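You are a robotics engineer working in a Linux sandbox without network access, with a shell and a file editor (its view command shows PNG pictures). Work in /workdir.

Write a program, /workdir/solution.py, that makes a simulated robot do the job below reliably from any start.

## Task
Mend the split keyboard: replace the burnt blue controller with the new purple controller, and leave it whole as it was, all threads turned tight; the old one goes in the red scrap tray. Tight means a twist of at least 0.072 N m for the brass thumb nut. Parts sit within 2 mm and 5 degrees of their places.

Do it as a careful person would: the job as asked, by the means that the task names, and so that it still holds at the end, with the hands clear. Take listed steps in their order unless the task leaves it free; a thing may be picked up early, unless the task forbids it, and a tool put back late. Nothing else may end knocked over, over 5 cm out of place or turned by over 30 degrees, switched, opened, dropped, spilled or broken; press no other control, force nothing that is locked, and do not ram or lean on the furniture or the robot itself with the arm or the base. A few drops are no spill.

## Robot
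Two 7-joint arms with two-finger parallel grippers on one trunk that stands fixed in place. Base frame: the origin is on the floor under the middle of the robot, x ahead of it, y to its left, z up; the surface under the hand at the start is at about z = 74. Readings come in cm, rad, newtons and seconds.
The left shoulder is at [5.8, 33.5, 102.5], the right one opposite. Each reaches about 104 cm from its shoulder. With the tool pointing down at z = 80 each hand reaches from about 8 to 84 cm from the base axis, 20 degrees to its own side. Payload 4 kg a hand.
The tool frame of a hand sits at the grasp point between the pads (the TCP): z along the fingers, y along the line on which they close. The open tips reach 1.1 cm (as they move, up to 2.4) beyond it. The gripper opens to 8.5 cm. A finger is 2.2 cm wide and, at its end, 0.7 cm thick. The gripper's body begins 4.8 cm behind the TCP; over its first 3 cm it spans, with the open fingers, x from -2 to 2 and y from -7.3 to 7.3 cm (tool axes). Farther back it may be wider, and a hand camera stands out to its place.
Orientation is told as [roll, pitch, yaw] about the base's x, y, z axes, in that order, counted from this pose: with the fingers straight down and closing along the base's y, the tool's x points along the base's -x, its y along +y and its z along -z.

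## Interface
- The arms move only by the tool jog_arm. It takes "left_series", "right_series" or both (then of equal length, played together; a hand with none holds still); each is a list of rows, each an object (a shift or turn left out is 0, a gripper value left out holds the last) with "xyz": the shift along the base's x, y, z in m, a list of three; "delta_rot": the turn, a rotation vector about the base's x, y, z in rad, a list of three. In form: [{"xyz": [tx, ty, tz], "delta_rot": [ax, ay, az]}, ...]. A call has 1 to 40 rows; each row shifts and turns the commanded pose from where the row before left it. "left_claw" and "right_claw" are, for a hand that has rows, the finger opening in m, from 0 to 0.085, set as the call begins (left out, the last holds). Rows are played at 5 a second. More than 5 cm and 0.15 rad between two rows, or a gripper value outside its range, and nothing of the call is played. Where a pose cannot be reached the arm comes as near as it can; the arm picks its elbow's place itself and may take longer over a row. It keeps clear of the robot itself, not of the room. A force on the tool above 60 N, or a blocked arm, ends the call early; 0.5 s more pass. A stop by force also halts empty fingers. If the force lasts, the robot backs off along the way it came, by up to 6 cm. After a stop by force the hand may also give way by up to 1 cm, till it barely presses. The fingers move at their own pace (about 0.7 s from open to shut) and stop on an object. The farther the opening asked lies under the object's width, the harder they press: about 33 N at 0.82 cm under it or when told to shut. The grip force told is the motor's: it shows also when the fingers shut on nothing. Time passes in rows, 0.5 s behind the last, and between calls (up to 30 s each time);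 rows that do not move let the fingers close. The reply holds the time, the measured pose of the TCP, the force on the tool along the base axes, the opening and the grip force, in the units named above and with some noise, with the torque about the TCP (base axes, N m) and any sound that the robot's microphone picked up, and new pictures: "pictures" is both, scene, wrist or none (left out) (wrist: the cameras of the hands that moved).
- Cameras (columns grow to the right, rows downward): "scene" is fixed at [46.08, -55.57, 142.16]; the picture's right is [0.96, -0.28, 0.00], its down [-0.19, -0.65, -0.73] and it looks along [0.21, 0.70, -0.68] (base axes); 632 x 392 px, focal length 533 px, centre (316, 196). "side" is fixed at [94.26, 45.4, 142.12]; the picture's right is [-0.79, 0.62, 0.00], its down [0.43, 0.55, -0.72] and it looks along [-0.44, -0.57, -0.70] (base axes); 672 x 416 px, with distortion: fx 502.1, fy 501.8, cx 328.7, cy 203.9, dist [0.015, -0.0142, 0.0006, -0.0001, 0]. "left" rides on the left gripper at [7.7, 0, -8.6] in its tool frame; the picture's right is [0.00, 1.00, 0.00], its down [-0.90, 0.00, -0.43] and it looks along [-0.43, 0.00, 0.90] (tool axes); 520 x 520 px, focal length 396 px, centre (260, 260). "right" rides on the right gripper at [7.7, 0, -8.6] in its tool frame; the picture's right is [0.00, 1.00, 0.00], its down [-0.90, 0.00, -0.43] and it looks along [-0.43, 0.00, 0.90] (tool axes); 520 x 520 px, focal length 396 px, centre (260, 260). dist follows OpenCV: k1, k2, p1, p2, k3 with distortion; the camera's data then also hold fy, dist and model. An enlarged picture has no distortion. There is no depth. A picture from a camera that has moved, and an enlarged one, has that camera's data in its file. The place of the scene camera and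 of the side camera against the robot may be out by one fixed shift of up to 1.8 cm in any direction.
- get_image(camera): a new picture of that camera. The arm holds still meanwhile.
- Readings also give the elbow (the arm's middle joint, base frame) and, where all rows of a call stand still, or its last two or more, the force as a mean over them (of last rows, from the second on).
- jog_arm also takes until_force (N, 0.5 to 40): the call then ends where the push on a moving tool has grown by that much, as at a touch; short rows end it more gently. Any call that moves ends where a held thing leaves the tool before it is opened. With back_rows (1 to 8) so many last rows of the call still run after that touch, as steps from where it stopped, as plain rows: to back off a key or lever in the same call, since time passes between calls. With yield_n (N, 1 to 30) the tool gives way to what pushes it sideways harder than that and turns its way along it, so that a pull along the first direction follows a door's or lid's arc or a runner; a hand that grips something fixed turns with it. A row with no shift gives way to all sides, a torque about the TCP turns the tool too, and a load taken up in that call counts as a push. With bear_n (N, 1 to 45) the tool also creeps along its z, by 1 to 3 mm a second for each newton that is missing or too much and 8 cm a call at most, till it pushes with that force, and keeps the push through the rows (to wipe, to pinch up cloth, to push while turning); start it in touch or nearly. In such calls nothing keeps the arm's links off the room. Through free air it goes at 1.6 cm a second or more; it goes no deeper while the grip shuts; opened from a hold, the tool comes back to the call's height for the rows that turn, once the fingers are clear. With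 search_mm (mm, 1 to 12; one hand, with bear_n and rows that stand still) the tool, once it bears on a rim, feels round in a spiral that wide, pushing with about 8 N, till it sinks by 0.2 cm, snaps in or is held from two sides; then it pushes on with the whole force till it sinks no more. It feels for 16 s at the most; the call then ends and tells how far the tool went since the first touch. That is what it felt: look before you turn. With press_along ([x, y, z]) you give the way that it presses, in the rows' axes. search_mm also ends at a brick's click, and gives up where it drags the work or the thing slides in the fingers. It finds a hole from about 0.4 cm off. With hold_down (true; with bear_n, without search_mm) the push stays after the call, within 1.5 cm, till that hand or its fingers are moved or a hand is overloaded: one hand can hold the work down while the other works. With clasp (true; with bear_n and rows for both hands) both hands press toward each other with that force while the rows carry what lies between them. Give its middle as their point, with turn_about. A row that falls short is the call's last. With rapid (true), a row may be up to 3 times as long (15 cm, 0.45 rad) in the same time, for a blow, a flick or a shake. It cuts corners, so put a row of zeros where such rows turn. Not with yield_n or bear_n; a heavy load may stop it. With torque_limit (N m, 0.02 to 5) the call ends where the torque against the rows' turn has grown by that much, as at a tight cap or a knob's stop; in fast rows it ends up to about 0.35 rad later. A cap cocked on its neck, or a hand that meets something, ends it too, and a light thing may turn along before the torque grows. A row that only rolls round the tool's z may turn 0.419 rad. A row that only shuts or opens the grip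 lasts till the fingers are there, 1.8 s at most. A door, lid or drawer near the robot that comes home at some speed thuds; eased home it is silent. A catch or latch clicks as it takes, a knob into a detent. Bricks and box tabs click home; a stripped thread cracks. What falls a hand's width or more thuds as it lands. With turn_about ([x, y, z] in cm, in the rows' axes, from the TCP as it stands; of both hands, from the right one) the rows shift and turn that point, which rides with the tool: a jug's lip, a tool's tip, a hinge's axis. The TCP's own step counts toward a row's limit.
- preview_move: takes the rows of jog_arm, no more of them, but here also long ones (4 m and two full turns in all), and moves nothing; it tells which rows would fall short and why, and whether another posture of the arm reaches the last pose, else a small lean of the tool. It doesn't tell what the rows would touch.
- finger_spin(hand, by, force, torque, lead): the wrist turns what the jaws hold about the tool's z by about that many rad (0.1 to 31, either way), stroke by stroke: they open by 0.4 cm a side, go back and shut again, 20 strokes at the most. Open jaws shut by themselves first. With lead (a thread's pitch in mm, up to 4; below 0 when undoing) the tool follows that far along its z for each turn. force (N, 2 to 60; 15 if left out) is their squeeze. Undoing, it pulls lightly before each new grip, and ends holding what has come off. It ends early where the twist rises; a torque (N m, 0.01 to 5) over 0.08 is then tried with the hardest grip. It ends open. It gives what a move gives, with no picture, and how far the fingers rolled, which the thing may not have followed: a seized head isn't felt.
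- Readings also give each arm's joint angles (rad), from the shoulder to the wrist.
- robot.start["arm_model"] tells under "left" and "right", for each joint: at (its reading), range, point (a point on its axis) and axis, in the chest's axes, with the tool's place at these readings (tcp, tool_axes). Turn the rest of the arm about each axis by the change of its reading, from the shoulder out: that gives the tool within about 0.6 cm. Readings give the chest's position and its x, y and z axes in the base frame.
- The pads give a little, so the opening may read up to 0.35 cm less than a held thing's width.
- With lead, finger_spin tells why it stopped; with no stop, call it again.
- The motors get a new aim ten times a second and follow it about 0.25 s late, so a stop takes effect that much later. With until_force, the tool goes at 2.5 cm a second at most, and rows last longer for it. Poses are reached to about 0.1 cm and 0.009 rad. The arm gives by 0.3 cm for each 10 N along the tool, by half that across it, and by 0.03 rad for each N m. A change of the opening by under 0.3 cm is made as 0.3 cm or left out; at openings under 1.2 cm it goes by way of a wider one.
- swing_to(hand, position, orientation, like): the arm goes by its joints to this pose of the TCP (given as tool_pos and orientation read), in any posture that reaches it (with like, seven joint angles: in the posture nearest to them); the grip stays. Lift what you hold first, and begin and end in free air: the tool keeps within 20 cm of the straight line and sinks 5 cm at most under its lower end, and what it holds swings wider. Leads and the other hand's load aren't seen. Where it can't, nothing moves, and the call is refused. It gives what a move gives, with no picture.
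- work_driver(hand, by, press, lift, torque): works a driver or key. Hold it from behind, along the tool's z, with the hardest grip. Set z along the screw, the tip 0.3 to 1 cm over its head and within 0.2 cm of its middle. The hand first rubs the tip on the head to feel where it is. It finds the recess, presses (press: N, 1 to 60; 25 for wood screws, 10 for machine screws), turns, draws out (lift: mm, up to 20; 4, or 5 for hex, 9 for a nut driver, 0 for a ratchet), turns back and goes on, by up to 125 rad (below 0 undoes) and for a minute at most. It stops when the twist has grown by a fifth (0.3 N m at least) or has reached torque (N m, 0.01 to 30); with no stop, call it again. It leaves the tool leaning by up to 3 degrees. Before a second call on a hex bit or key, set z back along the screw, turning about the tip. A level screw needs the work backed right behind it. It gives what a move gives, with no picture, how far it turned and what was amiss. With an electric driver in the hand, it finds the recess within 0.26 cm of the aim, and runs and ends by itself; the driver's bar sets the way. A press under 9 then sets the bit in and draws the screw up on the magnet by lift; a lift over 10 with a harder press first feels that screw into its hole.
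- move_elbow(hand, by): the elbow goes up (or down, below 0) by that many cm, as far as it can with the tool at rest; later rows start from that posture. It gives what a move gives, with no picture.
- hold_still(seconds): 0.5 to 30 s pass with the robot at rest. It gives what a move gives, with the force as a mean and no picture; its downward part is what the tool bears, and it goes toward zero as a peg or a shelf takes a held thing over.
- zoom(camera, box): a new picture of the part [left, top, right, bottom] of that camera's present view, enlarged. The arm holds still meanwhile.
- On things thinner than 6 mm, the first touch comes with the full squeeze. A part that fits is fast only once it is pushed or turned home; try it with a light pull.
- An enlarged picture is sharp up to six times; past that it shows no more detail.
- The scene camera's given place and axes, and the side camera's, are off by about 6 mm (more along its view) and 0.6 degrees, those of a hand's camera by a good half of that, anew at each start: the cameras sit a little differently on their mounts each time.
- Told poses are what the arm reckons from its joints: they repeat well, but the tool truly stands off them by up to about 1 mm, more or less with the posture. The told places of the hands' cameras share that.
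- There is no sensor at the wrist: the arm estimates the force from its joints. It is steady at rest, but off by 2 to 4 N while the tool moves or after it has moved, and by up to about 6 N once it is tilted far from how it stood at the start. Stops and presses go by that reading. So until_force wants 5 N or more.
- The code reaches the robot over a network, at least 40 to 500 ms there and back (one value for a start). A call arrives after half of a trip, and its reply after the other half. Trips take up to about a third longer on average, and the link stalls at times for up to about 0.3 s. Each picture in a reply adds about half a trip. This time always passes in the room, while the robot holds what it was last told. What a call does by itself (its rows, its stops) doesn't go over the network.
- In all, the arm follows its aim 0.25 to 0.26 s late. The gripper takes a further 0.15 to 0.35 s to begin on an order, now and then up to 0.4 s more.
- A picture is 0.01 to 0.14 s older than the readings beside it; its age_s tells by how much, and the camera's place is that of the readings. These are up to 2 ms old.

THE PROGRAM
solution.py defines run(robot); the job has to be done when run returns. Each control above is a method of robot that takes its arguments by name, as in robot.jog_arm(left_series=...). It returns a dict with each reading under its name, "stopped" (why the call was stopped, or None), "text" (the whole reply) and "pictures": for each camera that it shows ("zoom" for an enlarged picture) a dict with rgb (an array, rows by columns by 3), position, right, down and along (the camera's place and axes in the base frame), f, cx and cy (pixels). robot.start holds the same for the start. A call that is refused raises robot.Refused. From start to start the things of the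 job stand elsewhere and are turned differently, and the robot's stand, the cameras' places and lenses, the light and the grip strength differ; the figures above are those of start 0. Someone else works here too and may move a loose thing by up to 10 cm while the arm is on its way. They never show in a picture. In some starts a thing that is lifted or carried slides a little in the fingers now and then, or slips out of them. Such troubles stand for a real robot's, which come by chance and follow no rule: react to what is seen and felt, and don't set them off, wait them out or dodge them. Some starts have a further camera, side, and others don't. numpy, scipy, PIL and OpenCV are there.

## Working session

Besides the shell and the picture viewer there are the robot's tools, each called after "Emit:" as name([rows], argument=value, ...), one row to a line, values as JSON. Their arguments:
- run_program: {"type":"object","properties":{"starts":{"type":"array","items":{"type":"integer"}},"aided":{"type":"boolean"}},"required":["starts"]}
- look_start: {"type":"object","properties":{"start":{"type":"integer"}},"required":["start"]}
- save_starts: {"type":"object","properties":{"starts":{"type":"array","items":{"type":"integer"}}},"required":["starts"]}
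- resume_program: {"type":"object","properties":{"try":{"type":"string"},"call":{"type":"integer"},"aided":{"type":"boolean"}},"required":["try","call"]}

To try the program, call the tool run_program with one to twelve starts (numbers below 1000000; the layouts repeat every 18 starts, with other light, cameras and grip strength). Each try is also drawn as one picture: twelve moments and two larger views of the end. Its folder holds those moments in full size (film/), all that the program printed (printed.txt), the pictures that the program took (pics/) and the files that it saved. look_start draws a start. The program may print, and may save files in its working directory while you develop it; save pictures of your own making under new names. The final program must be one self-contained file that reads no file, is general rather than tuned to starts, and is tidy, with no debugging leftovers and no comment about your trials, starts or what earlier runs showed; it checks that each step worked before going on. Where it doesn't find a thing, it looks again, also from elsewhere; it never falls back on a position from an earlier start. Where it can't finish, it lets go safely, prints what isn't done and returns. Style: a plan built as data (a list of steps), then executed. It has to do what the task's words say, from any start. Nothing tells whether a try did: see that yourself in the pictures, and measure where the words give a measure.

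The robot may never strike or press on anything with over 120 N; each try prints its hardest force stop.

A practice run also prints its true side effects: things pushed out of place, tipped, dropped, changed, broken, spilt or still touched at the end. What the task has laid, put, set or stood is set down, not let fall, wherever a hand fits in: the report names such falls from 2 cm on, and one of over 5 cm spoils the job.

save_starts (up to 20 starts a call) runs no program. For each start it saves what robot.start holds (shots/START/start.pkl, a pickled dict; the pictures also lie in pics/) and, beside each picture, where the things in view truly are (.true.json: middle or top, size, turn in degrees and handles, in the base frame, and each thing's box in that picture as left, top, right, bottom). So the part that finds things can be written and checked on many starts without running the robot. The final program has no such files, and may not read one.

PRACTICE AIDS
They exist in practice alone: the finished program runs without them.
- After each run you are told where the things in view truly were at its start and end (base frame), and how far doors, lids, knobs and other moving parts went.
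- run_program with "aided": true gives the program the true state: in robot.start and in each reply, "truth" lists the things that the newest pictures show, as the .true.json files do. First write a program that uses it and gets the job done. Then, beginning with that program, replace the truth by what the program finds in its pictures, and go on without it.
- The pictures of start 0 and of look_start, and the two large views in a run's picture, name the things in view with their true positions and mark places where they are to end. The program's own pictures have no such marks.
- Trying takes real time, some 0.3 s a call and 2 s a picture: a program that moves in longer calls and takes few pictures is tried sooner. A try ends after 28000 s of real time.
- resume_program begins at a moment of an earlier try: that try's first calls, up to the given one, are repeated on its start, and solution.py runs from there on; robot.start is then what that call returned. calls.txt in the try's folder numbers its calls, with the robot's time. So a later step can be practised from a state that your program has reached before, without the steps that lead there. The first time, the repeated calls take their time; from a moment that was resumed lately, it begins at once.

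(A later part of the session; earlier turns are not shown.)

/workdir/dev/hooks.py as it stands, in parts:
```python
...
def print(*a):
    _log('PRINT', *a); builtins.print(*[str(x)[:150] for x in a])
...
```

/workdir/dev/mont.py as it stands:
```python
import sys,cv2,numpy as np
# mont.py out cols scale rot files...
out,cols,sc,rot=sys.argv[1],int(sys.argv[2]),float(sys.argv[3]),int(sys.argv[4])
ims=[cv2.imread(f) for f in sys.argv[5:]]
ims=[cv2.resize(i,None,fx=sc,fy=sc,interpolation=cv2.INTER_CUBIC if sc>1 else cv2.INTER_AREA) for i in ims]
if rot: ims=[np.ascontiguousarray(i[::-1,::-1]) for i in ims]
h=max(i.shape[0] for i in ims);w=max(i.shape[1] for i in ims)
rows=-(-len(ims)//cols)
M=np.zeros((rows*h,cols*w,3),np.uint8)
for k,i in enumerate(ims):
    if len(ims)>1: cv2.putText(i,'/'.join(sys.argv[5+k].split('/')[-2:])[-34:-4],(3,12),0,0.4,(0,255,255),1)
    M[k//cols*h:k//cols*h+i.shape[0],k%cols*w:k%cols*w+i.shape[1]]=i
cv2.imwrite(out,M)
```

```bash
cd /workdir && seg(){ awk -v a=$2 -v b=$3 '{n=substr($2,2)+0} n>=a && n<=b' runs/$1/log.txt | cut -c1-175; echo; }; seg 022_start11 110 142; seg 022_start6 113 123; seg 022_start6 240 250; seg 022_start6 310 335 | grep -v push
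```

```text
 348.9 #111    push -> False pos [60.1   -0.25  79.41  -0.401  0.229  0.   ] F [-0.7, -1.7, -2.8] gap 4.96/0.1 []
 348.9 #112       TRUE green acrylic gu [60.1, -0.2, 77.7] -90.0 1
 351.2 #112    close_on guard -> None pos [60.09  -0.2   79.44  -0.401 -0.115 -0.401] F [-1.3, -1.0, -3.0] gap 3.81/41.2 []
 351.2 #113       TRUE green acrylic gu [60.1, -0.2, 79.1] -90.0 1
 355.1 #113    lift 1.500 -> None pos [60.07  -0.22  80.89  -0.401 -0.115 -0.401] F [-0.3, -2.1, -3.5] gap 3.81/40.8 []
 355.1 #114    fit 43 check_grip share 0.76 d [-0.02   0.011  0.021 -0.009  0.004  0.002]
 355.1 #114    check_grip -> [-0.02   0.011 -1.599 -0.501  0.235  0.086]
 355.1 #115    STOP jog_arm stopped in row 15 (right hand): the held thing left the tool; the commanded pose is now the measured one
 355.1 #115       TRUE green acrylic gu [60.1, -18.2, 75.3] -99.0 11
 355.1 #115       TRUE brass thumb nut [63.1, -17.7, 74.9] -85.0 0
 359.7 #115 PRINT take off the guard: the move was stopped: stopped in row 15 (right hand): the held thing left the tool; the commanded pose is now the measured one
 359.7 #115 == freeing the hand
 364.3 #118    lift 3.000 -> None pos [ 60.26  -21.65   83.06    0.286  -0.286  -8.48 ] F [-0.3, -2.0, -3.9] gap 3.96/0.1 []
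 364.3 #118 == take off the guard
 371.9 #124    fit 44 examine share 0.42 d [ 0.158 -0.03   0.035 -0.    -0.     0.002]
 371.9 #124    fit 45 examine share 0.42 d [-0.159  0.03   0.034  0.     0.     0.002]
 371.9 #124    examine guard -> [ 60.041 -18.146  75.434  -0.006 -10.3    -8.727]
 371.9 #124    locate guard -> [ 60.041 -18.146  75.434  -0.006 -10.3    -8.727]
 376.6 #126    fit 46 sight share 0.94 d [-0.007  0.006 -0.011 -0.001 -0.18  -0.   ]
 381.2 #131       TRUE green acrylic gu [60.1, -18.2, 75.2] -99.0 11
 381.2 #131       TRUE brass thumb nut [64.0, -12.7, 74.9] -82.0 0
 382.9 #131    push -> False pos [ 60.03  -18.15   77.29   -0.115  -0.172  -9.11 ] F [0.0, -1.2, 3.0] gap 4.96/0.3 []
 382.9 #132       TRUE green acrylic gu [60.3, -18.2, 75.2] -99.0 10
 382.9 #132       TRUE new purple contr [57.0, -10.8, 75.0] -100.0 0
 382.9 #132       TRUE brass thumb nut [63.5, -17.5, 74.9] -84.0 1
 382.9 #132       TRUE brass thumb nut [64.3, -12.0, 74.9] -83.0 0
 382.9 #132       TRUE beige spares tra [59.3, -17.4, 74.6] -100.0 0
 385.4 #132    close_on guard -> None pos [ 60.17  -18.2    77.46   -0.229  -0.172  -8.824] F [-0.5, -1.7, 4.9] gap 3.81/41.3 []
 385.4 #133       TRUE green acrylic gu [60.1, -18.2, 76.0] -99.0 10
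 385.4 #133       TRUE brass thumb nut [63.5, -17.5, 74.9] -84.0 0
 387.2 #133    lift 1.200 -> None pos [ 60.03  -18.14   78.24   -0.115   0.     -8.709] F [-1.0, -1.8, -3.0] gap 3.81/40.7 []
 387.2 #134    fit 47 check_grip share 0.77 d [ 0.101  0.017 -0.45   0.011 -0.172 -0.011]
 387.2 #134    check_grip -> [ 0.101  0.017 -2.07   0.72  -9.829 -0.698]
 387.2 #135       TRUE green acrylic gu [60.2, -24.5, 78.0] -100.0 0
 390.9 #136    fit 48 update share 0.49 d [ 0.239  0.689  0.    -0.    -0.    -0.011]
 390.9 #136    update spares tray -> {'keyboa': [60.104, -0.186, -0.372], 'spares': [59.214, -17.374, -10.344], 'scrap ': [60.307, 22.986, 1.449]}
 390.9 #137    fit 49 check_grip share 0.80 d [-0.003 -0.002 -0.004  0.003 -0.003 -0.   ]
 390.9 #137    check_grip -> [  0.099   0.015  -2.075   0.868 -10.009  -0.722]
 390.9 #138       TRUE green acrylic gu [60.5, -23.9, 75.9] -100.0 0
 394.0 #139       TRUE green acrylic gu [60.5, -23.9, 75.4] -100.0 0
 396.8 #139    push 6 0.100 -> True pos [ 60.82  -23.91   77.56   -0.917  10.027  -9.74 ] F [0.0, -1.0, 0.0] gap 3.81/41.5 []
 396.8 #140       TRUE green acrylic gu [60.5, -23.9, 75.3] -100.0 0

 362.1 #113       TRUE green acrylic gu [60.2, -5.1, 79.1] -90.0 0
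 366.1 #113    lift 1.500 -> None pos [60.24  -5.16  80.88   0.     0.     0.229] F [0.9, 0.5, 0.0] gap 3.79/22.2 []
 366.1 #114    fit 43 check_grip share 0.75 d [-0.015 -0.01   0.011  0.006 -0.003 -0.002]
 366.1 #114    check_grip -> [-0.015 -0.01  -1.609  0.366 -0.181 -0.091]
 366.1 #115       TRUE green acrylic gu [64.5, -31.3, 77.5] -90.0 1
 372.1 #116    fit 44 update share 0.68 d [0.027 0.056 0.    0.    0.    0.001]
 372.1 #116    update spares tray -> {'keyboa': [60.232, -5.156, 0.014], 'spares': [61.893, -25.097, 0.556], 'scrap ': [60.414, 18.796, -29.09]}
 372.1 #117    fit 45 check_grip share 0.80 d [ 0.006 -0.002 -0.375 -0.002  0.009 -0.001]
 372.1 #117    check_grip -> [-0.008 -0.01  -1.984  0.262  0.331 -0.142]
 372.1 #118       TRUE green acrylic gu [64.4, -31.3, 75.8] -89.0 0
 375.4 #119       TRUE green acrylic gu [64.5, -31.3, 75.4] -89.0 0
 378.7 #119    push 6 0.100 -> True pos [ 64.5   -31.26   77.49   -0.401  -0.401   0.573] F [0.9, -1.2, 1.8] gap 3.79/22.8 []
 378.7 #120       TRUE green acrylic gu [64.4, -31.2, 75.3] -89.0 0
 385.3 #123    fit 46 sight share 0.97 d [-0.098  0.083 -0.019  0.    -0.     0.001]
 385.3 #123 == unplug the display

 585.0 #240       TRUE green acrylic gu [64.4, -31.2, 76.5] -89.0 0
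 586.9 #240    lift 1.200 -> None pos [ 64.39  -31.18   78.34   -0.401   0.      0.401] F [0.9, -0.6, -0.5] gap 3.79/24.5 []
 586.9 #241       TRUE green acrylic gu [64.4, -31.2, 76.6] -89.0 1
 586.9 #241    fit 71 check_grip share 0.78 d [ 0.033 -0.01  -0.019  0.006 -0.01  -0.   ]
 586.9 #241    check_grip -> [ 0.033 -0.01  -1.639  0.324 -0.565 -0.012]
 586.9 #242       TRUE green acrylic gu [60.2, -5.2, 79.0] -90.0 0
 592.9 #243    update keyboard -> {'keyboa': [60.257, -5.142, 0.153], 'spares': [62.087, -25.026, 0.526], 'scrap ': [60.632, 19.061, -28.986]}
 592.9 #244    fit 72 check_grip share 0.76 d [-0.002 -0.002 -0.276 -0.     0.005 -0.001]
 592.9 #244    check_grip -> [ 0.034 -0.01  -1.915  0.315 -0.276 -0.09 ]
 592.9 #245       TRUE green acrylic gu [60.2, -5.2, 79.6] -90.0 0
 595.9 #246       TRUE green acrylic gu [60.3, -5.2, 79.5] -90.0 0
 597.0 #247       TRUE green acrylic gu [60.3, -5.2, 79.3] -90.0 0
 598.2 #248       TRUE green acrylic gu [60.2, -5.1, 79.0] -90.0 0
 599.4 #249       TRUE green acrylic gu [60.3, -5.1, 77.7] -90.0 0
 604.8 #249    push -> True pos [60.26  -5.1   79.73  -0.286  0.516  0.401] F [0.9, 0.4, 2.8] gap 3.79/25.0 []
 604.8 #249    seat_error guard -> (0.030, 0.035, 0.005)
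 604.8 #249    offer guard -> 0.035
 604.8 #250       TRUE green acrylic gu [60.3, -5.1, 77.6] -90.0 0

 798.5 #313    fit 80 examine share 0.86 d [ 0.022  0.016  0.008  0.     0.    -0.   ]
 798.5 #313    examine far thumb nut -> [ 66.011 -24.087  75.495  -0.11    1.232  -0.001]
 798.5 #313    locate far thumb nut -> [ 66.011 -24.087  75.495  -0.11    1.232  -0.001]
 798.5 #314       TRUE brass thumb nut [58.5, -30.0, 74.9] -62.0 0
 802.5 #315    fit 81 sight share 0.00 d [0. 0. 0. 0. 0. 0.]
 802.5 #315 PRINT screw the far thumb nut tight: the far thumb nut is no longer where it was
 802.5 #315 == freeing the hand
 808.0 #318    lift 3.000 -> None pos [ 65.93  -24.06   81.88    0.115  -0.057  -0.115] F [-0.1, -0.8, 0.9] gap 3.72/0.1 []
 808.0 #318 == screw the far thumb nut tight
 820.4 #326    fit 82 examine share 0.12 d [-0.443 -0.161 -0.007 -0.    -0.     0.   ]
 820.4 #326    examine far thumb nut -> None
 830.8 #332    fit 83 examine share 0.86 d [ 0.057  0.037 -0.071  0.     0.    -0.   ]
 830.8 #332    examine far thumb nut -> [ 58.498 -30.027  75.554   0.486   1.188   0.005]
 830.8 #332    locate far thumb nut -> [ 58.498 -30.027  75.554   0.486   1.188   0.005]
 834.6 #334    fit 84 sight share 0.85 d [-0.055 -0.016  0.092  0.002  0.014 -0.   ]
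```

```bash
cd /workdir && seg(){ awk -v a=$2 -v b=$3 '{n=substr($2,2)+0} n>=a && n<=b' runs/$1/log.txt | cut -c1-175; echo; }; seg 022_start16 266 284; seg 022_start9 168 184;  seg 022_start8 180 218 | grep -v TRUE; seg 022_start10 186 202
```

```text
 631.5 #269    fit 75 examine share 0.88 d [ 0.021  0.036  0.021 -0.     0.    -0.   ]
 631.5 #269    examine near thumb nut -> [ 64.595 -15.797  75.512   0.023   1.017   0.   ]
 631.5 #269    locate near thumb nut -> [ 64.595 -15.797  75.512   0.023   1.017   0.   ]
 631.5 #270       TRUE brass thumb nut [58.8, -14.3, 74.9] -90.0 0
 635.1 #271    fit 76 sight share 0.00 d [0. 0. 0. 0. 0. 0.]
 635.1 #271 PRINT screw the near thumb nut tight: the near thumb nut is no longer where it was
 635.1 #271 == freeing the hand
 640.3 #274    lift 3.000 -> None pos [ 64.57  -15.84   82.      0.     -0.115   0.   ] F [2.2, -1.7, -3.8] gap 3.72/0.0 []
 640.3 #274 == screw the near thumb nut tight
 648.6 #280    fit 77 examine share 0.92 d [ 0.013 -0.006  0.028  0.     0.    -0.   ]
 648.6 #280    examine near thumb nut -> [ 58.719 -14.295  75.598   0.219   0.755   9.729]
 648.6 #280    locate near thumb nut -> [ 58.719 -14.295  75.598   0.219   0.755   9.729]
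 652.7 #282    fit 78 sight share 0.87 d [-0.052 -0.012  0.045  0.003  0.011  0.   ]

 469.2 #171    fit 60 examine share 0.92 d [-0.002  0.001  0.019  0.    -0.    -0.01 ]
 469.2 #171    fit 61 examine share 0.86 d [ 0.002 -0.001  0.02  -0.     0.    -0.01 ]
 469.2 #171    examine new controller -> [ 62.716 -15.94   75.191   0.117  -0.147   9.871]
 469.2 #171    locate new controller -> [ 62.716 -15.94   75.191   0.117  -0.147   9.871]
 469.2 #172       TRUE new purple contr [67.3, -19.6, 75.0] -83.0 0
 473.5 #173    fit 62 sight share 0.02 d [ 0.13   0.032  0.021  0.006 -0.013 -0.058]
 473.5 #173 PRINT plug in the new controller: the new controller is no longer where it was
 473.5 #173 == freeing the hand
 478.7 #176    lift 3.000 -> None pos [ 62.58  -16.01   82.18    0.      0.      9.912] F [0.2, -0.7, -0.6] gap 3.97/0.2 []
 478.7 #176 == plug in the new controller
 486.7 #182    fit 63 examine share 0.92 d [ 0.018  0.002 -0.005  0.    -0.     0.   ]
 486.7 #182    fit 64 examine share 0.86 d [-0.018 -0.002 -0.003 -0.     0.     0.   ]
 486.7 #182    examine new controller -> [ 67.281 -19.632  75.166   0.412  -0.292   7.276]
 486.7 #182    locate new controller -> [ 67.281 -19.632  75.166   0.412  -0.292   7.276]
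 491.1 #184    fit 65 sight share 0.97 d [-0.03  -0.032  0.089  0.002  0.003 -0.   ]

 450.8 #180    lift 1.200 -> None pos [ 57.01  -20.56   78.41    0.     -0.401  -6.99 ] F [0.5, -0.1, -1.2] gap 1.81/26.1 []
 450.8 #181    fit 59 check_grip share 0.80 d [-0.067  0.005  0.054 -0.003  0.005 -0.005]
 450.8 #181    check_grip -> [-0.067  0.005 -1.896 -0.183  0.288 -0.274]
 455.2 #183    update keyboard -> {'keyboa': [60.381, -10.16, 0.179], 'spares': [59.814, -26.886, -6.976], 'scrap ': [54.145, 13.109, 8.074]}
 455.2 #184    fit 60 check_grip share 0.79 d [-0.001 -0.001  0.002 -0.     0.001  0.002]
 455.2 #184    check_grip -> [-0.069  0.004 -1.894 -0.19   0.331 -0.185]
 462.6 #189    push -> True pos [ 61.28  -10.16   78.44    0.401  -0.286   0.516] F [-1.1, 0.0, 0.2] gap 1.81/26.5 []
 462.6 #189    seat_error new controller -> (0.043, 0.386, 0.005)
 463.8 #190    lift 0.414 -> None pos [ 61.3   -10.14   78.87    0.401  -0.401   0.458] F [-0.3, -0.2, -1.1] gap 1.81/26.1 []
 463.8 #191    update keyboard -> {'keyboa': [60.381, -10.16, 0.173], 'spares': [59.814, -26.886, -6.976], 'scrap ': [54.145, 13.109, 8.074]}
 463.8 #192    fit 61 check_grip share 0.80 d [ 0.001 -0.001 -0.002 -0.    -0.     0.002]
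 463.8 #192    check_grip -> [-0.067  0.004 -1.895 -0.198  0.313 -0.089]
 471.3 #197    push -> True pos [ 61.22  -10.21   78.39    0.286  -0.286   0.516] F [-0.5, -0.2, 0.0] gap 1.81/26.3 []
 471.3 #197    seat_error new controller -> (0.044, 0.334, 0.005)
 472.5 #198    lift 0.466 -> None pos [ 61.24  -10.17   78.85    0.401  -0.401   0.516] F [-0.2, 0.0, -0.7] gap 1.81/25.2 []
 472.5 #199    update keyboard -> {'keyboa': [60.396, -10.154, 0.228], 'spares': [59.814, -26.886, -6.976], 'scrap ': [54.145, 13.109, 8.074]}
 472.5 #200    fit 62 check_grip share 0.82 d [-0.002 -0.     0.003  0.     0.     0.001]
 472.5 #200    check_grip -> [-0.069  0.003 -1.893 -0.196  0.327 -0.017]
 479.9 #205    push -> True pos [ 61.23  -10.23   78.38    0.286  -0.172   0.   ] F [-1.9, -2.0, 0.2] gap 1.81/26.4 []
 479.9 #205    seat_error new controller -> (0.073, 0.327, 0.005)
 481.1 #206    lift 0.473 -> None pos [ 61.32  -10.17   78.85    0.401  -0.286   0.   ] F [0.5, -0.3, 0.6] gap 1.81/26.1 []
 481.1 #207    update keyboard -> {'keyboa': [60.427, -10.145, 0.273], 'spares': [59.814, -26.886, -6.976], 'scrap ': [54.145, 13.109, 8.074]}
 481.1 #208    fit 63 check_grip share 0.81 d [-0.     0.    -0.    -0.    -0.     0.001]
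 481.1 #208    check_grip -> [-0.069  0.003 -1.893 -0.218  0.31   0.023]
 490.2 #213    push -> True pos [ 61.21  -10.22   78.2     0.115  -0.286   0.401] F [0.5, -0.7, 0.3] gap 1.81/26.2 []
 490.2 #213    seat_error new controller -> (0.105, 0.147, 0.003)
 490.2 #213    offer new controller -> 0.147
 494.0 #214    push 24 0.100 -> True pos [ 61.22  -10.21   78.21    0.115  -0.401   0.401] F [-0.4, -1.4, 2.1] gap 1.81/25.5 []
 499.0 #215    push 31 0.100 -> True pos [ 61.17  -10.19   78.11   -0.286  -0.286   0.286] F [-1.5, -2.2, 2.1] gap 1.81/26.0 []
 504.6 #216    push 38 0.100 -> True pos [ 61.19  -10.18   78.11   -0.516  -0.229   0.286] F [-1.7, -3.6, 3.8] gap 1.81/25.5 []
 504.6 #217    HEARD ['heard: snap']

 491.0 #186       TRUE new purple contr [66.0, -0.2, 76.4] -91.0 0
 492.0 #187       TRUE new purple contr [66.0, -0.2, 76.0] -91.0 0
 495.2 #187    push -> True pos [65.94  -0.29  78.19  -0.115  0.286 -0.802] F [1.1, 0.4, 0.4] gap 1.79/29.6 []
 495.2 #187    seat_error new controller -> (0.071, 0.110, 0.004)
 495.2 #187    offer new controller -> 0.110
 495.2 #188    HEARD ['heard: snap']
 495.2 #188       TRUE new purple contr [65.9, -0.2, 75.9] -91.0 0
 499.5 #188    push 24 0.100 -> True pos [65.94  -0.27  78.07  -0.229  0.286 -0.688] F [-1.2, -1.1, 1.0] gap 1.79/28.9 ['heard: snap']
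 499.5 #189       TRUE new purple contr [65.9, -0.2, 75.9] -90.0 0
 505.1 #192    update keyboard -> {'keyboa': [65.084, -0.231, -0.419], 'spares': [65.056, -20.802, -6.137], 'scrap ': [62.25, 21.485, 7.42]}
 505.1 #193    fit 61 sight share 0.83 d [ 0.008 -0.007 -0.077  0.001  0.008 -0.   ]
 505.1 #193    look_at_seat new controller -> [ 0.8   -0.006  2.211  0.05   0.481 -0.018]
 505.1 #193    seat_error new controller -> (0.006, 0.091, 0.008)
 512.7 #195    push 6 0.080 -> True pos [65.76  -0.19  78.59   0.115 -0.172 -0.688] F [0.4, 0.1, 2.1] gap 0.0/27.0 []
 517.0 #196    push 24 0.100 -> True pos [65.74  -0.18  78.59   0.115 -0.172 -0.688] F [-0.2, -0.3, 3.4] gap 0.0/28.7 []
 522.2 #197    push 31 0.100 -> True pos [65.75  -0.16  78.58   0.115 -0.172 -0.688] F [-0.2, -0.7, 4.0] gap 0.0/26.2 []
 522.2 #198       TRUE new purple contr [66.0, -0.2, 75.9] -90.0 0
 528.6 #198    push 38 0.100 -> True pos [65.77  -0.14  78.58   0.115 -0.172 -0.688] F [-0.5, -0.5, 4.5] gap 0.0/26.8 []
 530.6 #200    update keyboard -> {'keyboa': [65.103, -0.247, -0.369], 'spares': [65.056, -20.802, -6.137], 'scrap ': [62.25, 21.485, 7.42]}
 530.6 #201    fit 62 sight share 0.85 d [-0.002 -0.002 -0.052  0.     0.01  -0.   ]
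 530.6 #201    look_at_seat new controller -> [ 0.8   -0.002  2.214  0.028  0.557 -0.027]
 530.6 #201    seat_error new controller -> (0.002, 0.094, 0.010)
 530.6 #201 PRINT plug in the new controller: the new controller is not home
 530.6 #201 == freeing the hand
```

```bash
cd /workdir && python - <<'EOF'
import re,glob
for r in sorted(glob.glob('runs/02[12]_*')):
    d={}
    for l in open(r+'/log.txt'):
        m=re.search(r'look_at_seat (.*) -> \[(.*)\]',l)
        if m:
            v=list(map(float,m.group(2).split())); d.setdefault(m.group(1).replace('burnt ','').replace('new ',''),[]).append(v)
    print(r[5:].ljust(12),' | '.join('%s %.2f %s'%(k[:4],v[0][2],' '.join('%+.2f'%(x[2]-v[0][2]) for x in v[1:4])) for k,v in d.items()))
EOF
```

```text
021_start0   near 4.79 +0.38 -0.01 | far  4.87 +0.38 +0.02 | guar 3.74 +0.11 | disp 3.06 -0.00 | cont 2.17 -0.09
021_start15  near 4.83 +0.35 +0.00 | far  4.92 +0.37 -0.01 | guar 3.75 +0.12 | disp 3.07 -0.01 | cont 2.18 -0.06
021_start3   near 4.84 +0.36 -0.01 | far  4.92 +0.38 +0.00 | guar 3.77 +0.12 | disp 3.11 -0.00 | cont 2.20 -0.07
021_start5   near 4.79 +0.37 -0.02 | far  4.86 +0.36 -0.01 | guar 3.71 +0.12 | disp 3.04 +0.11 -0.00 | cont 2.16 -0.07
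022_start1   near 4.81 +0.38 -0.02 | far  4.87 +0.37 +0.01 | guar 3.87 -0.11 | disp 3.05 -0.01 | cont 2.16 -0.07
022_start10  near 4.87  | far  4.96  | guar 3.82  | disp 3.15 -0.00 +0.01 -0.01 | cont 2.28 -0.07 -0.07 -0.07
022_start11  near 4.78 +0.37 -0.01 | far  4.86 +0.35 -0.01 | guar 3.71 +0.03 | disp 3.03 +0.02 | cont 2.15 -0.07
022_start12  near 4.83 +0.35 -0.01 | far  4.87 +0.37 +0.00 | guar 3.75 +0.11 | disp 3.06 +0.01 | cont 2.18 +0.08 -0.10
022_start13  near 4.79 +0.35 +0.00 | far  4.88 +0.36 -0.02 | guar 3.72 +0.12 | disp 3.04 -0.01 | cont 2.15 -0.08
022_start14  near 4.79 +0.37 +0.00 | far  4.86 +0.37 -0.00 | guar 3.71 +0.11 | disp 3.04 +0.00 | cont 2.14 -0.05
022_start16  near 4.84 +0.36 -0.01 | far  4.93 +0.36 +0.01 | guar 3.78 +0.12 | disp 3.10 -0.00 | cont 2.20 -0.12
022_start17  near 4.77 +0.37 +0.01 | far  4.85 +0.35 -0.03 | guar 3.67 +0.01 | disp 3.02 -0.02 | cont 2.11 -0.05
022_start2   near 4.88 +0.37 -0.01 | far  4.96 +0.37 +0.00 | guar 3.81 +0.01 | disp 3.12 +0.01 -0.00 | cont 2.22 -0.07
022_start6   near 4.82 +0.38 +0.00 | far  4.91 +0.37 +0.01 | guar 3.75 +0.10 | disp 3.07 +0.00 | cont 2.19 -0.10
022_start8   near 4.82 +0.34 -0.01 | far  4.89 +0.37 +0.00 | guar 3.73 +0.14 | disp 3.07 -0.02 | cont 2.18 -0.12
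022_start9   near 4.83 +0.36 -0.01 | far  4.90 +0.38 +0.01 | guar 3.76 +0.12 | disp 3.08 +0.00 | cont 2.19 -0.15
```

```bash
cd /workdir && python - <<'EOF'
import re,glob
import numpy as np
# total turn of each nut from landing to the end
for r in sorted(glob.glob('runs/02[12]_*')):
    L=open(r+'/log.txt').read().split('\n'); out=[]
    for name in ('near','far'):
        idx=[i for i,l in enumerate(L) if 'offer %s thumb nut ->'%name in l]
        if not idx: continue
        i=idx[-1]
        def nut(l):
            m=re.search(r'TRUE brass thumb nut \[(.*)\] (\S+) (\S+)',l)
            return m and (np.array(eval('['+m.group(1)+']')),float(m.group(2)))
        k=max(j for j in range(i) if nut(L[j]) and nut(L[j])[0][2]>78.6); p,a0=nut(L[k])
        seq=[nut(l)[1] for l in L[i:] if nut(l) and np.linalg.norm(nut(l)[0][:2]-p[:2])<1]
        sp=[re.search(r'rolled: ([\d.]+)',l).group(1) for l in L[i:] if 'spin ->' in l and 'rolled' in l]
        out.append('%s land %d end %d beyond %d spins %s'%(name,a0,seq[-1],(a0-seq[-1]+100)%360-100,sp[:2]))
    print(r[5:].ljust(12),' | '.join(out))
EOF
```

```text
021_start0   near land -78 end -102 beyond 24 spins ['12.828', '3.019'] | far land -78 end -105 beyond 27 spins ['3.019']
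021_start15  near land -96 end -119 beyond 23 spins ['7.889', '0.017'] | far land -96 end -117 beyond 21 spins ['0.017']
021_start3   near land -79 end -98 beyond 19 spins ['7.889', '0.035'] | far land -79 end -116 beyond 37 spins ['0.035']
021_start5   near land -85 end 142 beyond 133 spins ['14.591', '0.017'] | far land -85 end -104 beyond 19 spins ['7.871']
022_start1   near land -77 end -100 beyond 23 spins ['7.889', '3.002'] | far land -78 end -108 beyond 30 spins ['3.002']
022_start10  
022_start11  near land -82 end -110 beyond 28 spins ['12.828', '7.889'] | far land -82 end -99 beyond 17 spins ['7.889']
022_start12  near land -101 end -126 beyond 25 spins ['7.889', '3.002'] | far land -102 end -128 beyond 26 spins ['3.002']
022_start13  near land -82 end -102 beyond 20 spins ['12.828', '3.002'] | far land -82 end -101 beyond 19 spins ['3.002']
022_start14  near land -75 end -92 beyond 17 spins ['12.828', '3.002'] | far land -75 end -92 beyond 17 spins ['3.002']
022_start16  near land -90 end -115 beyond 25 spins ['7.889', '0.017'] | far land -90 end -137 beyond 47 spins ['0.017']
022_start17  near land -88 end -110 beyond 22 spins ['12.828', '7.889'] | far land -88 end -109 beyond 21 spins ['7.889']
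022_start2   near land -90 end -110 beyond 20 spins ['3.019', '0.035'] | far land -13 end -45 beyond 32 spins ['0.035']
022_start6   near land -74 end -95 beyond 21 spins ['7.871', '3.019'] | far land -64 end -82 beyond 18 spins ['3.019']
022_start8   near land -79 end -105 beyond 26 spins ['12.811', '3.019'] | far land -80 end -104 beyond 24 spins ['3.019']
022_start9   near land -74 end -93 beyond 19 spins ['7.889', '0.017'] | far land -74 end -108 beyond 34 spins ['0.017']
```

```bash
cd /workdir && ls runs/013_start15 | head -30; cut -c1-200 runs/013_start15/printed.txt | head -50; python - <<'EOF'
import json,glob
f=sorted(glob.glob('/workdir/shots/0/pics/*.true.json')+glob.glob('/workdir/shots/0/*.true.json'))
print(f); print(open(f[0]).read()[:1500])
EOF
```

```text
calls.txt
film
film.png
k0.json
k0.png
k0_pose.json
k1.json
k1.png
k1_pose.json
k2.json
k2.png
k2_pose.json
k3.json
k3.png
k3_pose.json
k4.json
k4.png
k4_pose.json
kw.json
kw.png
kw_pose.json
log.txt
mount.npy
n0.json
n0.png
n0_pose.json
n1.json
n1.png
n1_pose.json
n2.json
['/workdir/shots/0/pics/000_left.true.json', '/workdir/shots/0/pics/000_right.true.json', '/workdir/shots/0/pics/000_scene.true.json', '/workdir/shots/0/pics/000_side.true.json']
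{"time_s": 0.0, "things": [{"name": "green acrylic guard", "centre": [65.2, -5.2, 77.6], "size": [3.8, 7.8, 0.3], "yaw": -90.0, "tilt": 0, "foot_top_z": [77.5, 77.8], "box": [48, 317, 82, 346]}, {"name": "new purple controller", "centre": [64.1, -19.3, 75.0], "size": [1.8, 3.3, 1.1], "yaw": -95.0, "tilt": 0, "foot_top_z": [74.4, 75.5]}, {"name": "red display module", "centre": [65.4, -5.2, 76.8], "size": [1.4, 3.8, 1.0], "yaw": -90.0, "tilt": 0, "foot_top_z": [76.3, 77.3], "box": [65, 330, 72, 341]}, {"name": "brass thumb nut", "centre": [68.4, -6.5, 78.3], "size": [1.6, 1.6, 1.1], "yaw": -90.0, "tilt": 0, "foot_top_z": [77.8, 78.9]}, {"name": "brass thumb nut", "centre": [62.0, -3.9, 78.3], "size": [1.6, 1.6, 1.1], "yaw": -90.0, "tilt": 0, "foot_top_z": [77.8, 78.9], "box": [65, 320, 81, 334]}, {"name": "burnt blue controller", "centre": [66.0, -5.2, 75.9], "size": [1.8, 3.3, 1.1], "yaw": -90.0, "tilt": 0, "foot_top_z": [75.3, 76.4]}, {"name": "scrap", "top": [60.5, 18.2, 74.4], "size": [10.4, 8.4], "yaw": -58.0}, {"name": "beige spares tray", "centre": [67.1, -25.6, 74.6], "size": [21.0, 17.0, 1.2], "yaw": -95.0, "tilt": 0, "foot_top_z": [74.0, 75.2], "box": [0, 295, 22, 398]}, {"name": "red scrap tray", "centre": [60.5, 18.2, 75.1], "size": [11.0, 9.0, 2.2], "yaw": -58.0, "tilt": 0, "foot_top_z": [74.0, 76.2], "box": [205, 250, 316, 347]}, {"name": "split keyboard half", "centre": [64.0, 0.0, 76.3], "size": [15.2, 11.2, 4.7], "yaw": -90.0, "tilt": 0, "foot_top_z": [74.0, 7
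```

```bash
cd /workdir && ls runs/022_start11 runs/022_start11/pics | head -150 | tr '\n' ' '; python dev/mont.py /tmp/a.png 2 1 0 runs/022_start11/fit044.jpg runs/022_start11/fit048.jpg runs/022_start6/fit082.jpg runs/022_start17/fit051.jpg
```

```text
runs/022_start11: calls.txt film film.png fit044.jpg fit045.jpg fit048.jpg fit058.jpg log.txt pics printed.txt solution.py state0000.pkl state0001.pkl state0007.pkl state0026.pkl state0064.pkl state0102.pkl state0115.pkl state0118.pkl state0143.pkl state0164.pkl state0185.pkl state0215.pkl state0245.pkl state0274.pkl state0325.pkl state0378.pkl views.pkl  runs/022_start11/pics: 000_left.json 000_left.png 000_right.json 000_right.png 000_scene.json 000_scene.png 000_side.json 000_side.png 004_right.json 004_right.png 006_right.json 006_right.png 009_right.json 009_right.png 012_right.json 012_right.png 018_zoom.json 018_zoom.png 021_zoom.json 021_zoom.png 023_zoom.json 023_zoom.png 026_zoom.json 026_zoom.png 028_zoom.json 028_zoom.png 030_zoom.json 030_zoom.png 033_right.json 033_right.png 035_right.json 035_right.png 036_zoom.json 036_zoom.png 077_zoom.json 077_zoom.png 079_right.json 079_right.png 080_zoom.json 080_zoom.png 087_zoom.json 087_zoom.png 090_right.json 090_right.png 091_zoom.json 091_zoom.png 124_zoom.json 124_zoom.png 126_right.json 126_right.png 127_zoom.json 127_zoom.png 134_zoom.json 134_zoom.png 136_right.json 136_right.png 137_zoom.json 137_zoom.png 147_zoom.json 147_zoom.png 153_right.json 153_right.png 155_zoom.json 155_zoom.png 157_zoom.json 157_zoom.png 160_zoom.json 160_zoom.png 168_zoom.json 168_zoom.png 170_right.json 170_right.png 171_zoom.json 171_zoom.png 178_zoom.json 178_zoom.png 180_right.json 180_right.png 181_zoom.json 181_zoom.png 191_zoom.json 191_zoom.png 193_right.json 193_right.png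 194_zoom.json 194_zoom.png 200_zoom.json 200_zoom.png 203_right.json 203_right.png 204_zoom.json 204_zoom.png 213_zoom.json 213_zoom.png 215_right.json 215_right.png 216_zoom.json 216_zoom.png 223_right.json 223_right.png 225_right.json 225_right.png 227_zoom.json 227_zoom.png 229_zoom.json 229_zoom.png 231_zoom.json 231_zoom.png 240_zoom.json 240_zoom.png 242_right.json 242_right.png 243_zoom.json 243_zoom.png 254_right.json 254_right.png 255_zoom.json 255_zoom.png 257_right.json 
```

View /tmp/a.png

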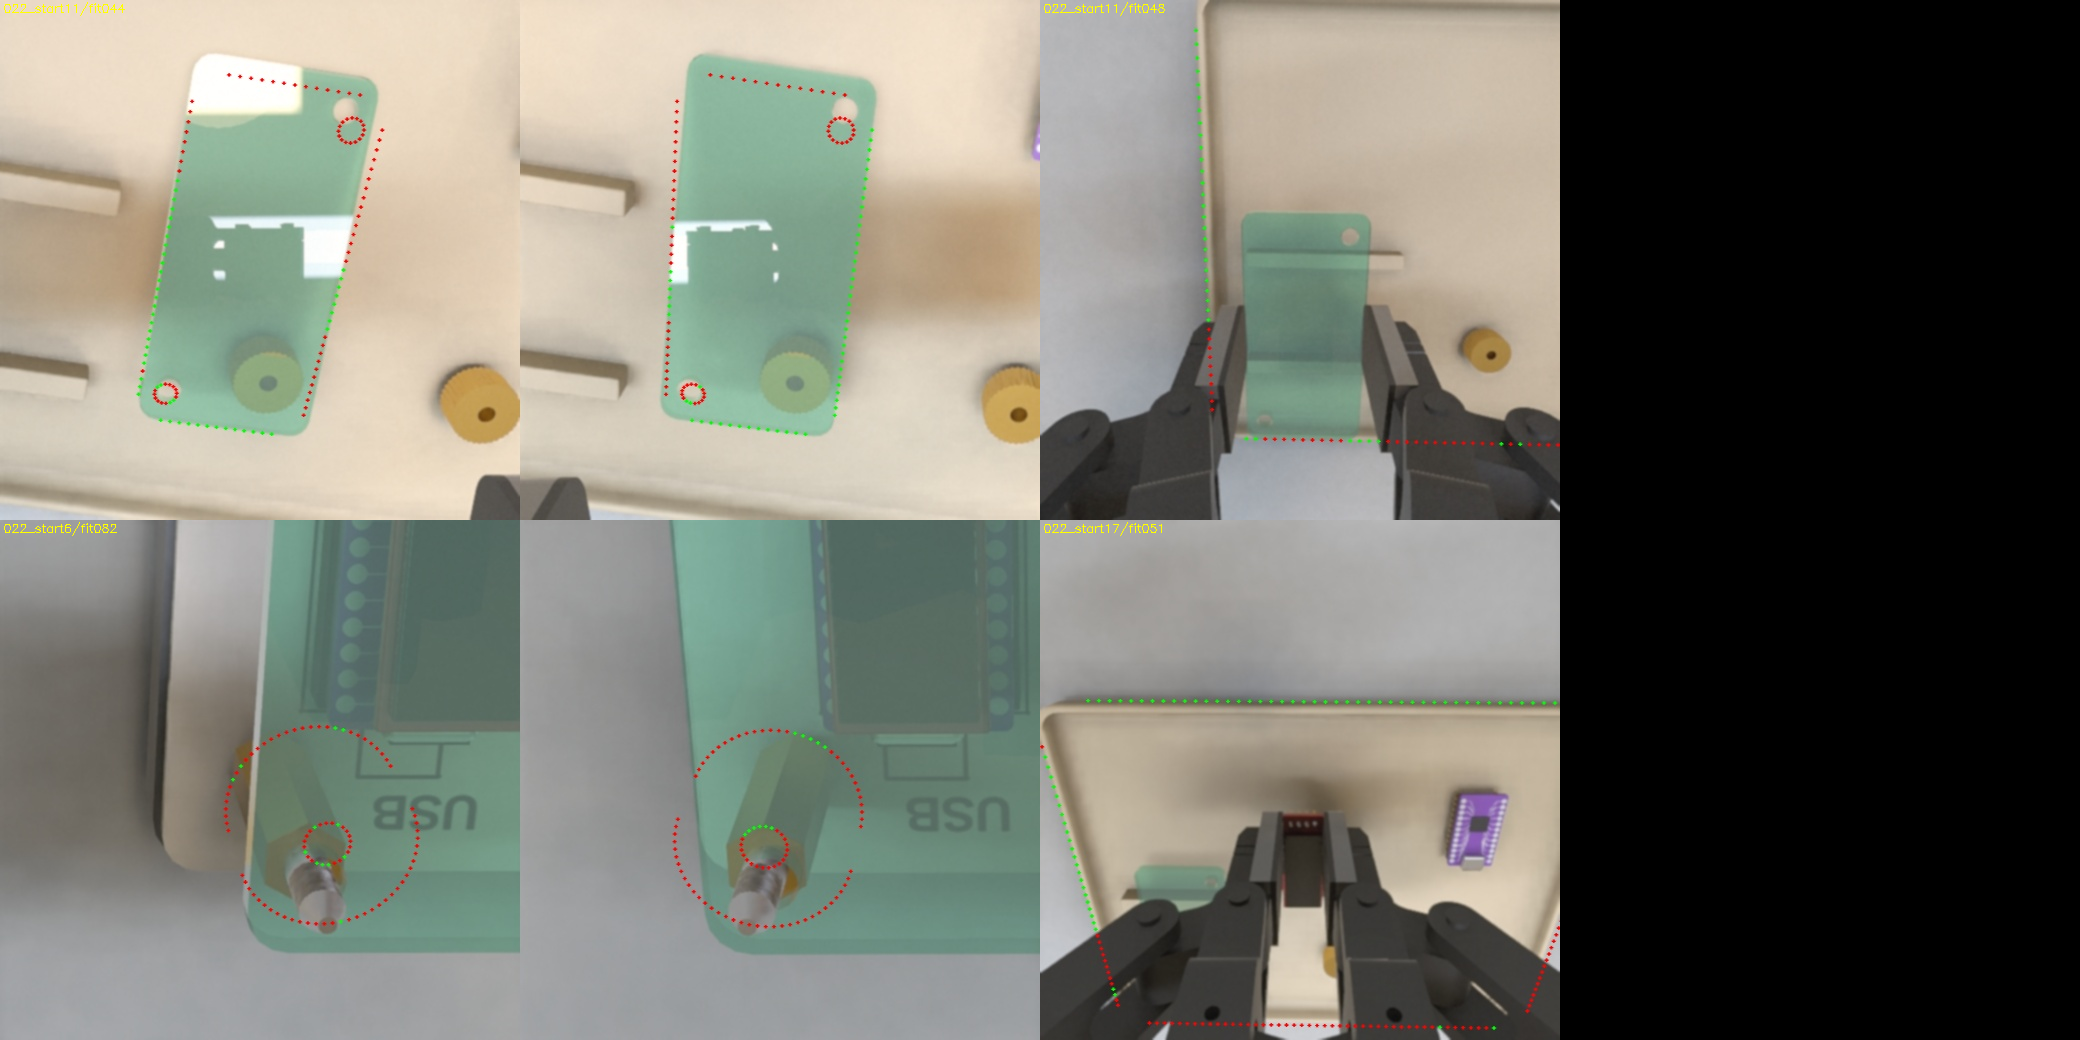

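```bash
cd /workdir && cut -c1-200 runs/013_start15/log.txt | tail -40; grep -n -i "slip\|left the tool" runs/013_*/log.txt | cut -c1-200
```

```text
start 0.0 green acrylic guard [65.2, -10.2, 77.6] -90.0 0
start 0.0 new purple controller [62.1, -27.5, 75.0] -111.0 0
start 0.0 red display module [65.4, -10.2, 76.8] -90.0 0
start 0.0 brass thumb nut [68.4, -11.5, 78.3]
start 0.0 brass thumb nut [62.0, -8.9, 78.3]
start 0.0 burnt blue controller [66.0, -10.2, 75.9] -90.0 0
start 0.0 beige spares tray [63.2, -34.4, 74.6] -111.0 0
start 0.0 red scrap tray [60.9, 15.5, 75.1] -76.0 0
start 0.0 split keyboard half [64.0, -5.0, 76.3] -90.0 0
start 0.0 yellow duster [64.3, 45.6, 76.7] None None
left t 4.5 pos [27.96, 48.0, 108.02] ori [-0.004, -0.007, 0.0] F [-2.5, 1.4, -0.1] gap 8.51 0.1 
 t 9.4 pos [47.95, 10.01, 105.98] ori [-0.002, 0.0, 0.0] F [0.7, -0.2, 1.0] gap 8.51 0.0 
cal t 12.7 pos [63.18, -10.22, 91.96] ori [0.0, 0.0, 0.0] F [0.1, -0.5, 0.7] gap 8.51 0.0 
k0 None split keyboard leaflet [95.1, -0.5, 87.3] -98.0 0
cal t 14.6 pos [65.21, -10.2, 83.99] ori [0.0, 0.0, 0.0] F [0.3, -0.8, 0.9] gap 8.51 0.0 
cal t 18.2 pos [65.22, -10.17, 84.04] ori [0.0, -0.001, -1.572] F [0.3, 0.8, 0.9] gap 8.51 0.0 
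cal t 21.7 pos [65.18, -10.13, 84.06] ori [0.0, 0.002, -3.101] F [1.5, -0.4, 0.5] gap 8.51 0.0 
cal t 23.6 pos [65.16, -10.21, 91.06] ori [0.0, 0.002, -3.1] F [-0.4, -0.4, 1.6] gap 8.51 0.0 
touch t 34.5 pos [61.98, -8.87, 81.29] ori [-0.004, 0.003, 0.0] F [0.2, -0.8, 1.2] gap 0.0 17.8 stopped in row 19 (right hand): FORCE
over t 40.9 pos [62.09, -27.53, 82.97] ori [0.004, -0.005, -0.367] F [0.6, -0.9, 0.9] gap 2.84 0.1 
grip t 46.9 pos [62.12, -27.42, 77.26] ori [0.002, -0.005, -0.367] F [1.0, -0.7, 1.3] gap 1.8 24.4 
carry t 52.6 pos [62.1, -27.48, 82.99] ori [0.004, -0.005, -0.367] F [0.7, 1.0, 1.8] gap 1.8 23.5 
n2 None new purple controller [62.1, -27.5, 80.7] -111.0 0
carry t 57.9 pos [62.07, -27.51, 82.99] ori [0.002, -0.005, -0.366] F [0.3, -1.2, 0.3] gap 1.8 24.8 
carry t 63.0 pos [62.59, -24.5, 83.03] ori [0.005, -0.005, -0.365] F [1.8, 0.4, 1.8] gap 0.92 0.1 stopped in row 6 (right hand): the held thing left the tool; the commanded pose is now the measured on
n4 None new purple controller [66.2, -22.9, 74.4] -126.0 173
scrap t 75.9 pos [50.85, 5.53, 92.09] ori [0.007, -0.302, 0.696] F [-0.2, -0.6, 1.8] gap 2.93 0.0 
runs/013_start15/log.txt:25:carry t 63.0 pos [62.59, -24.5, 83.03] ori [0.005, -0.005, -0.365] F [1.8, 0.4, 1.8] gap 0.92 0.1 stopped in row 6 (right hand): the held thing left the tool; the commanded
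```

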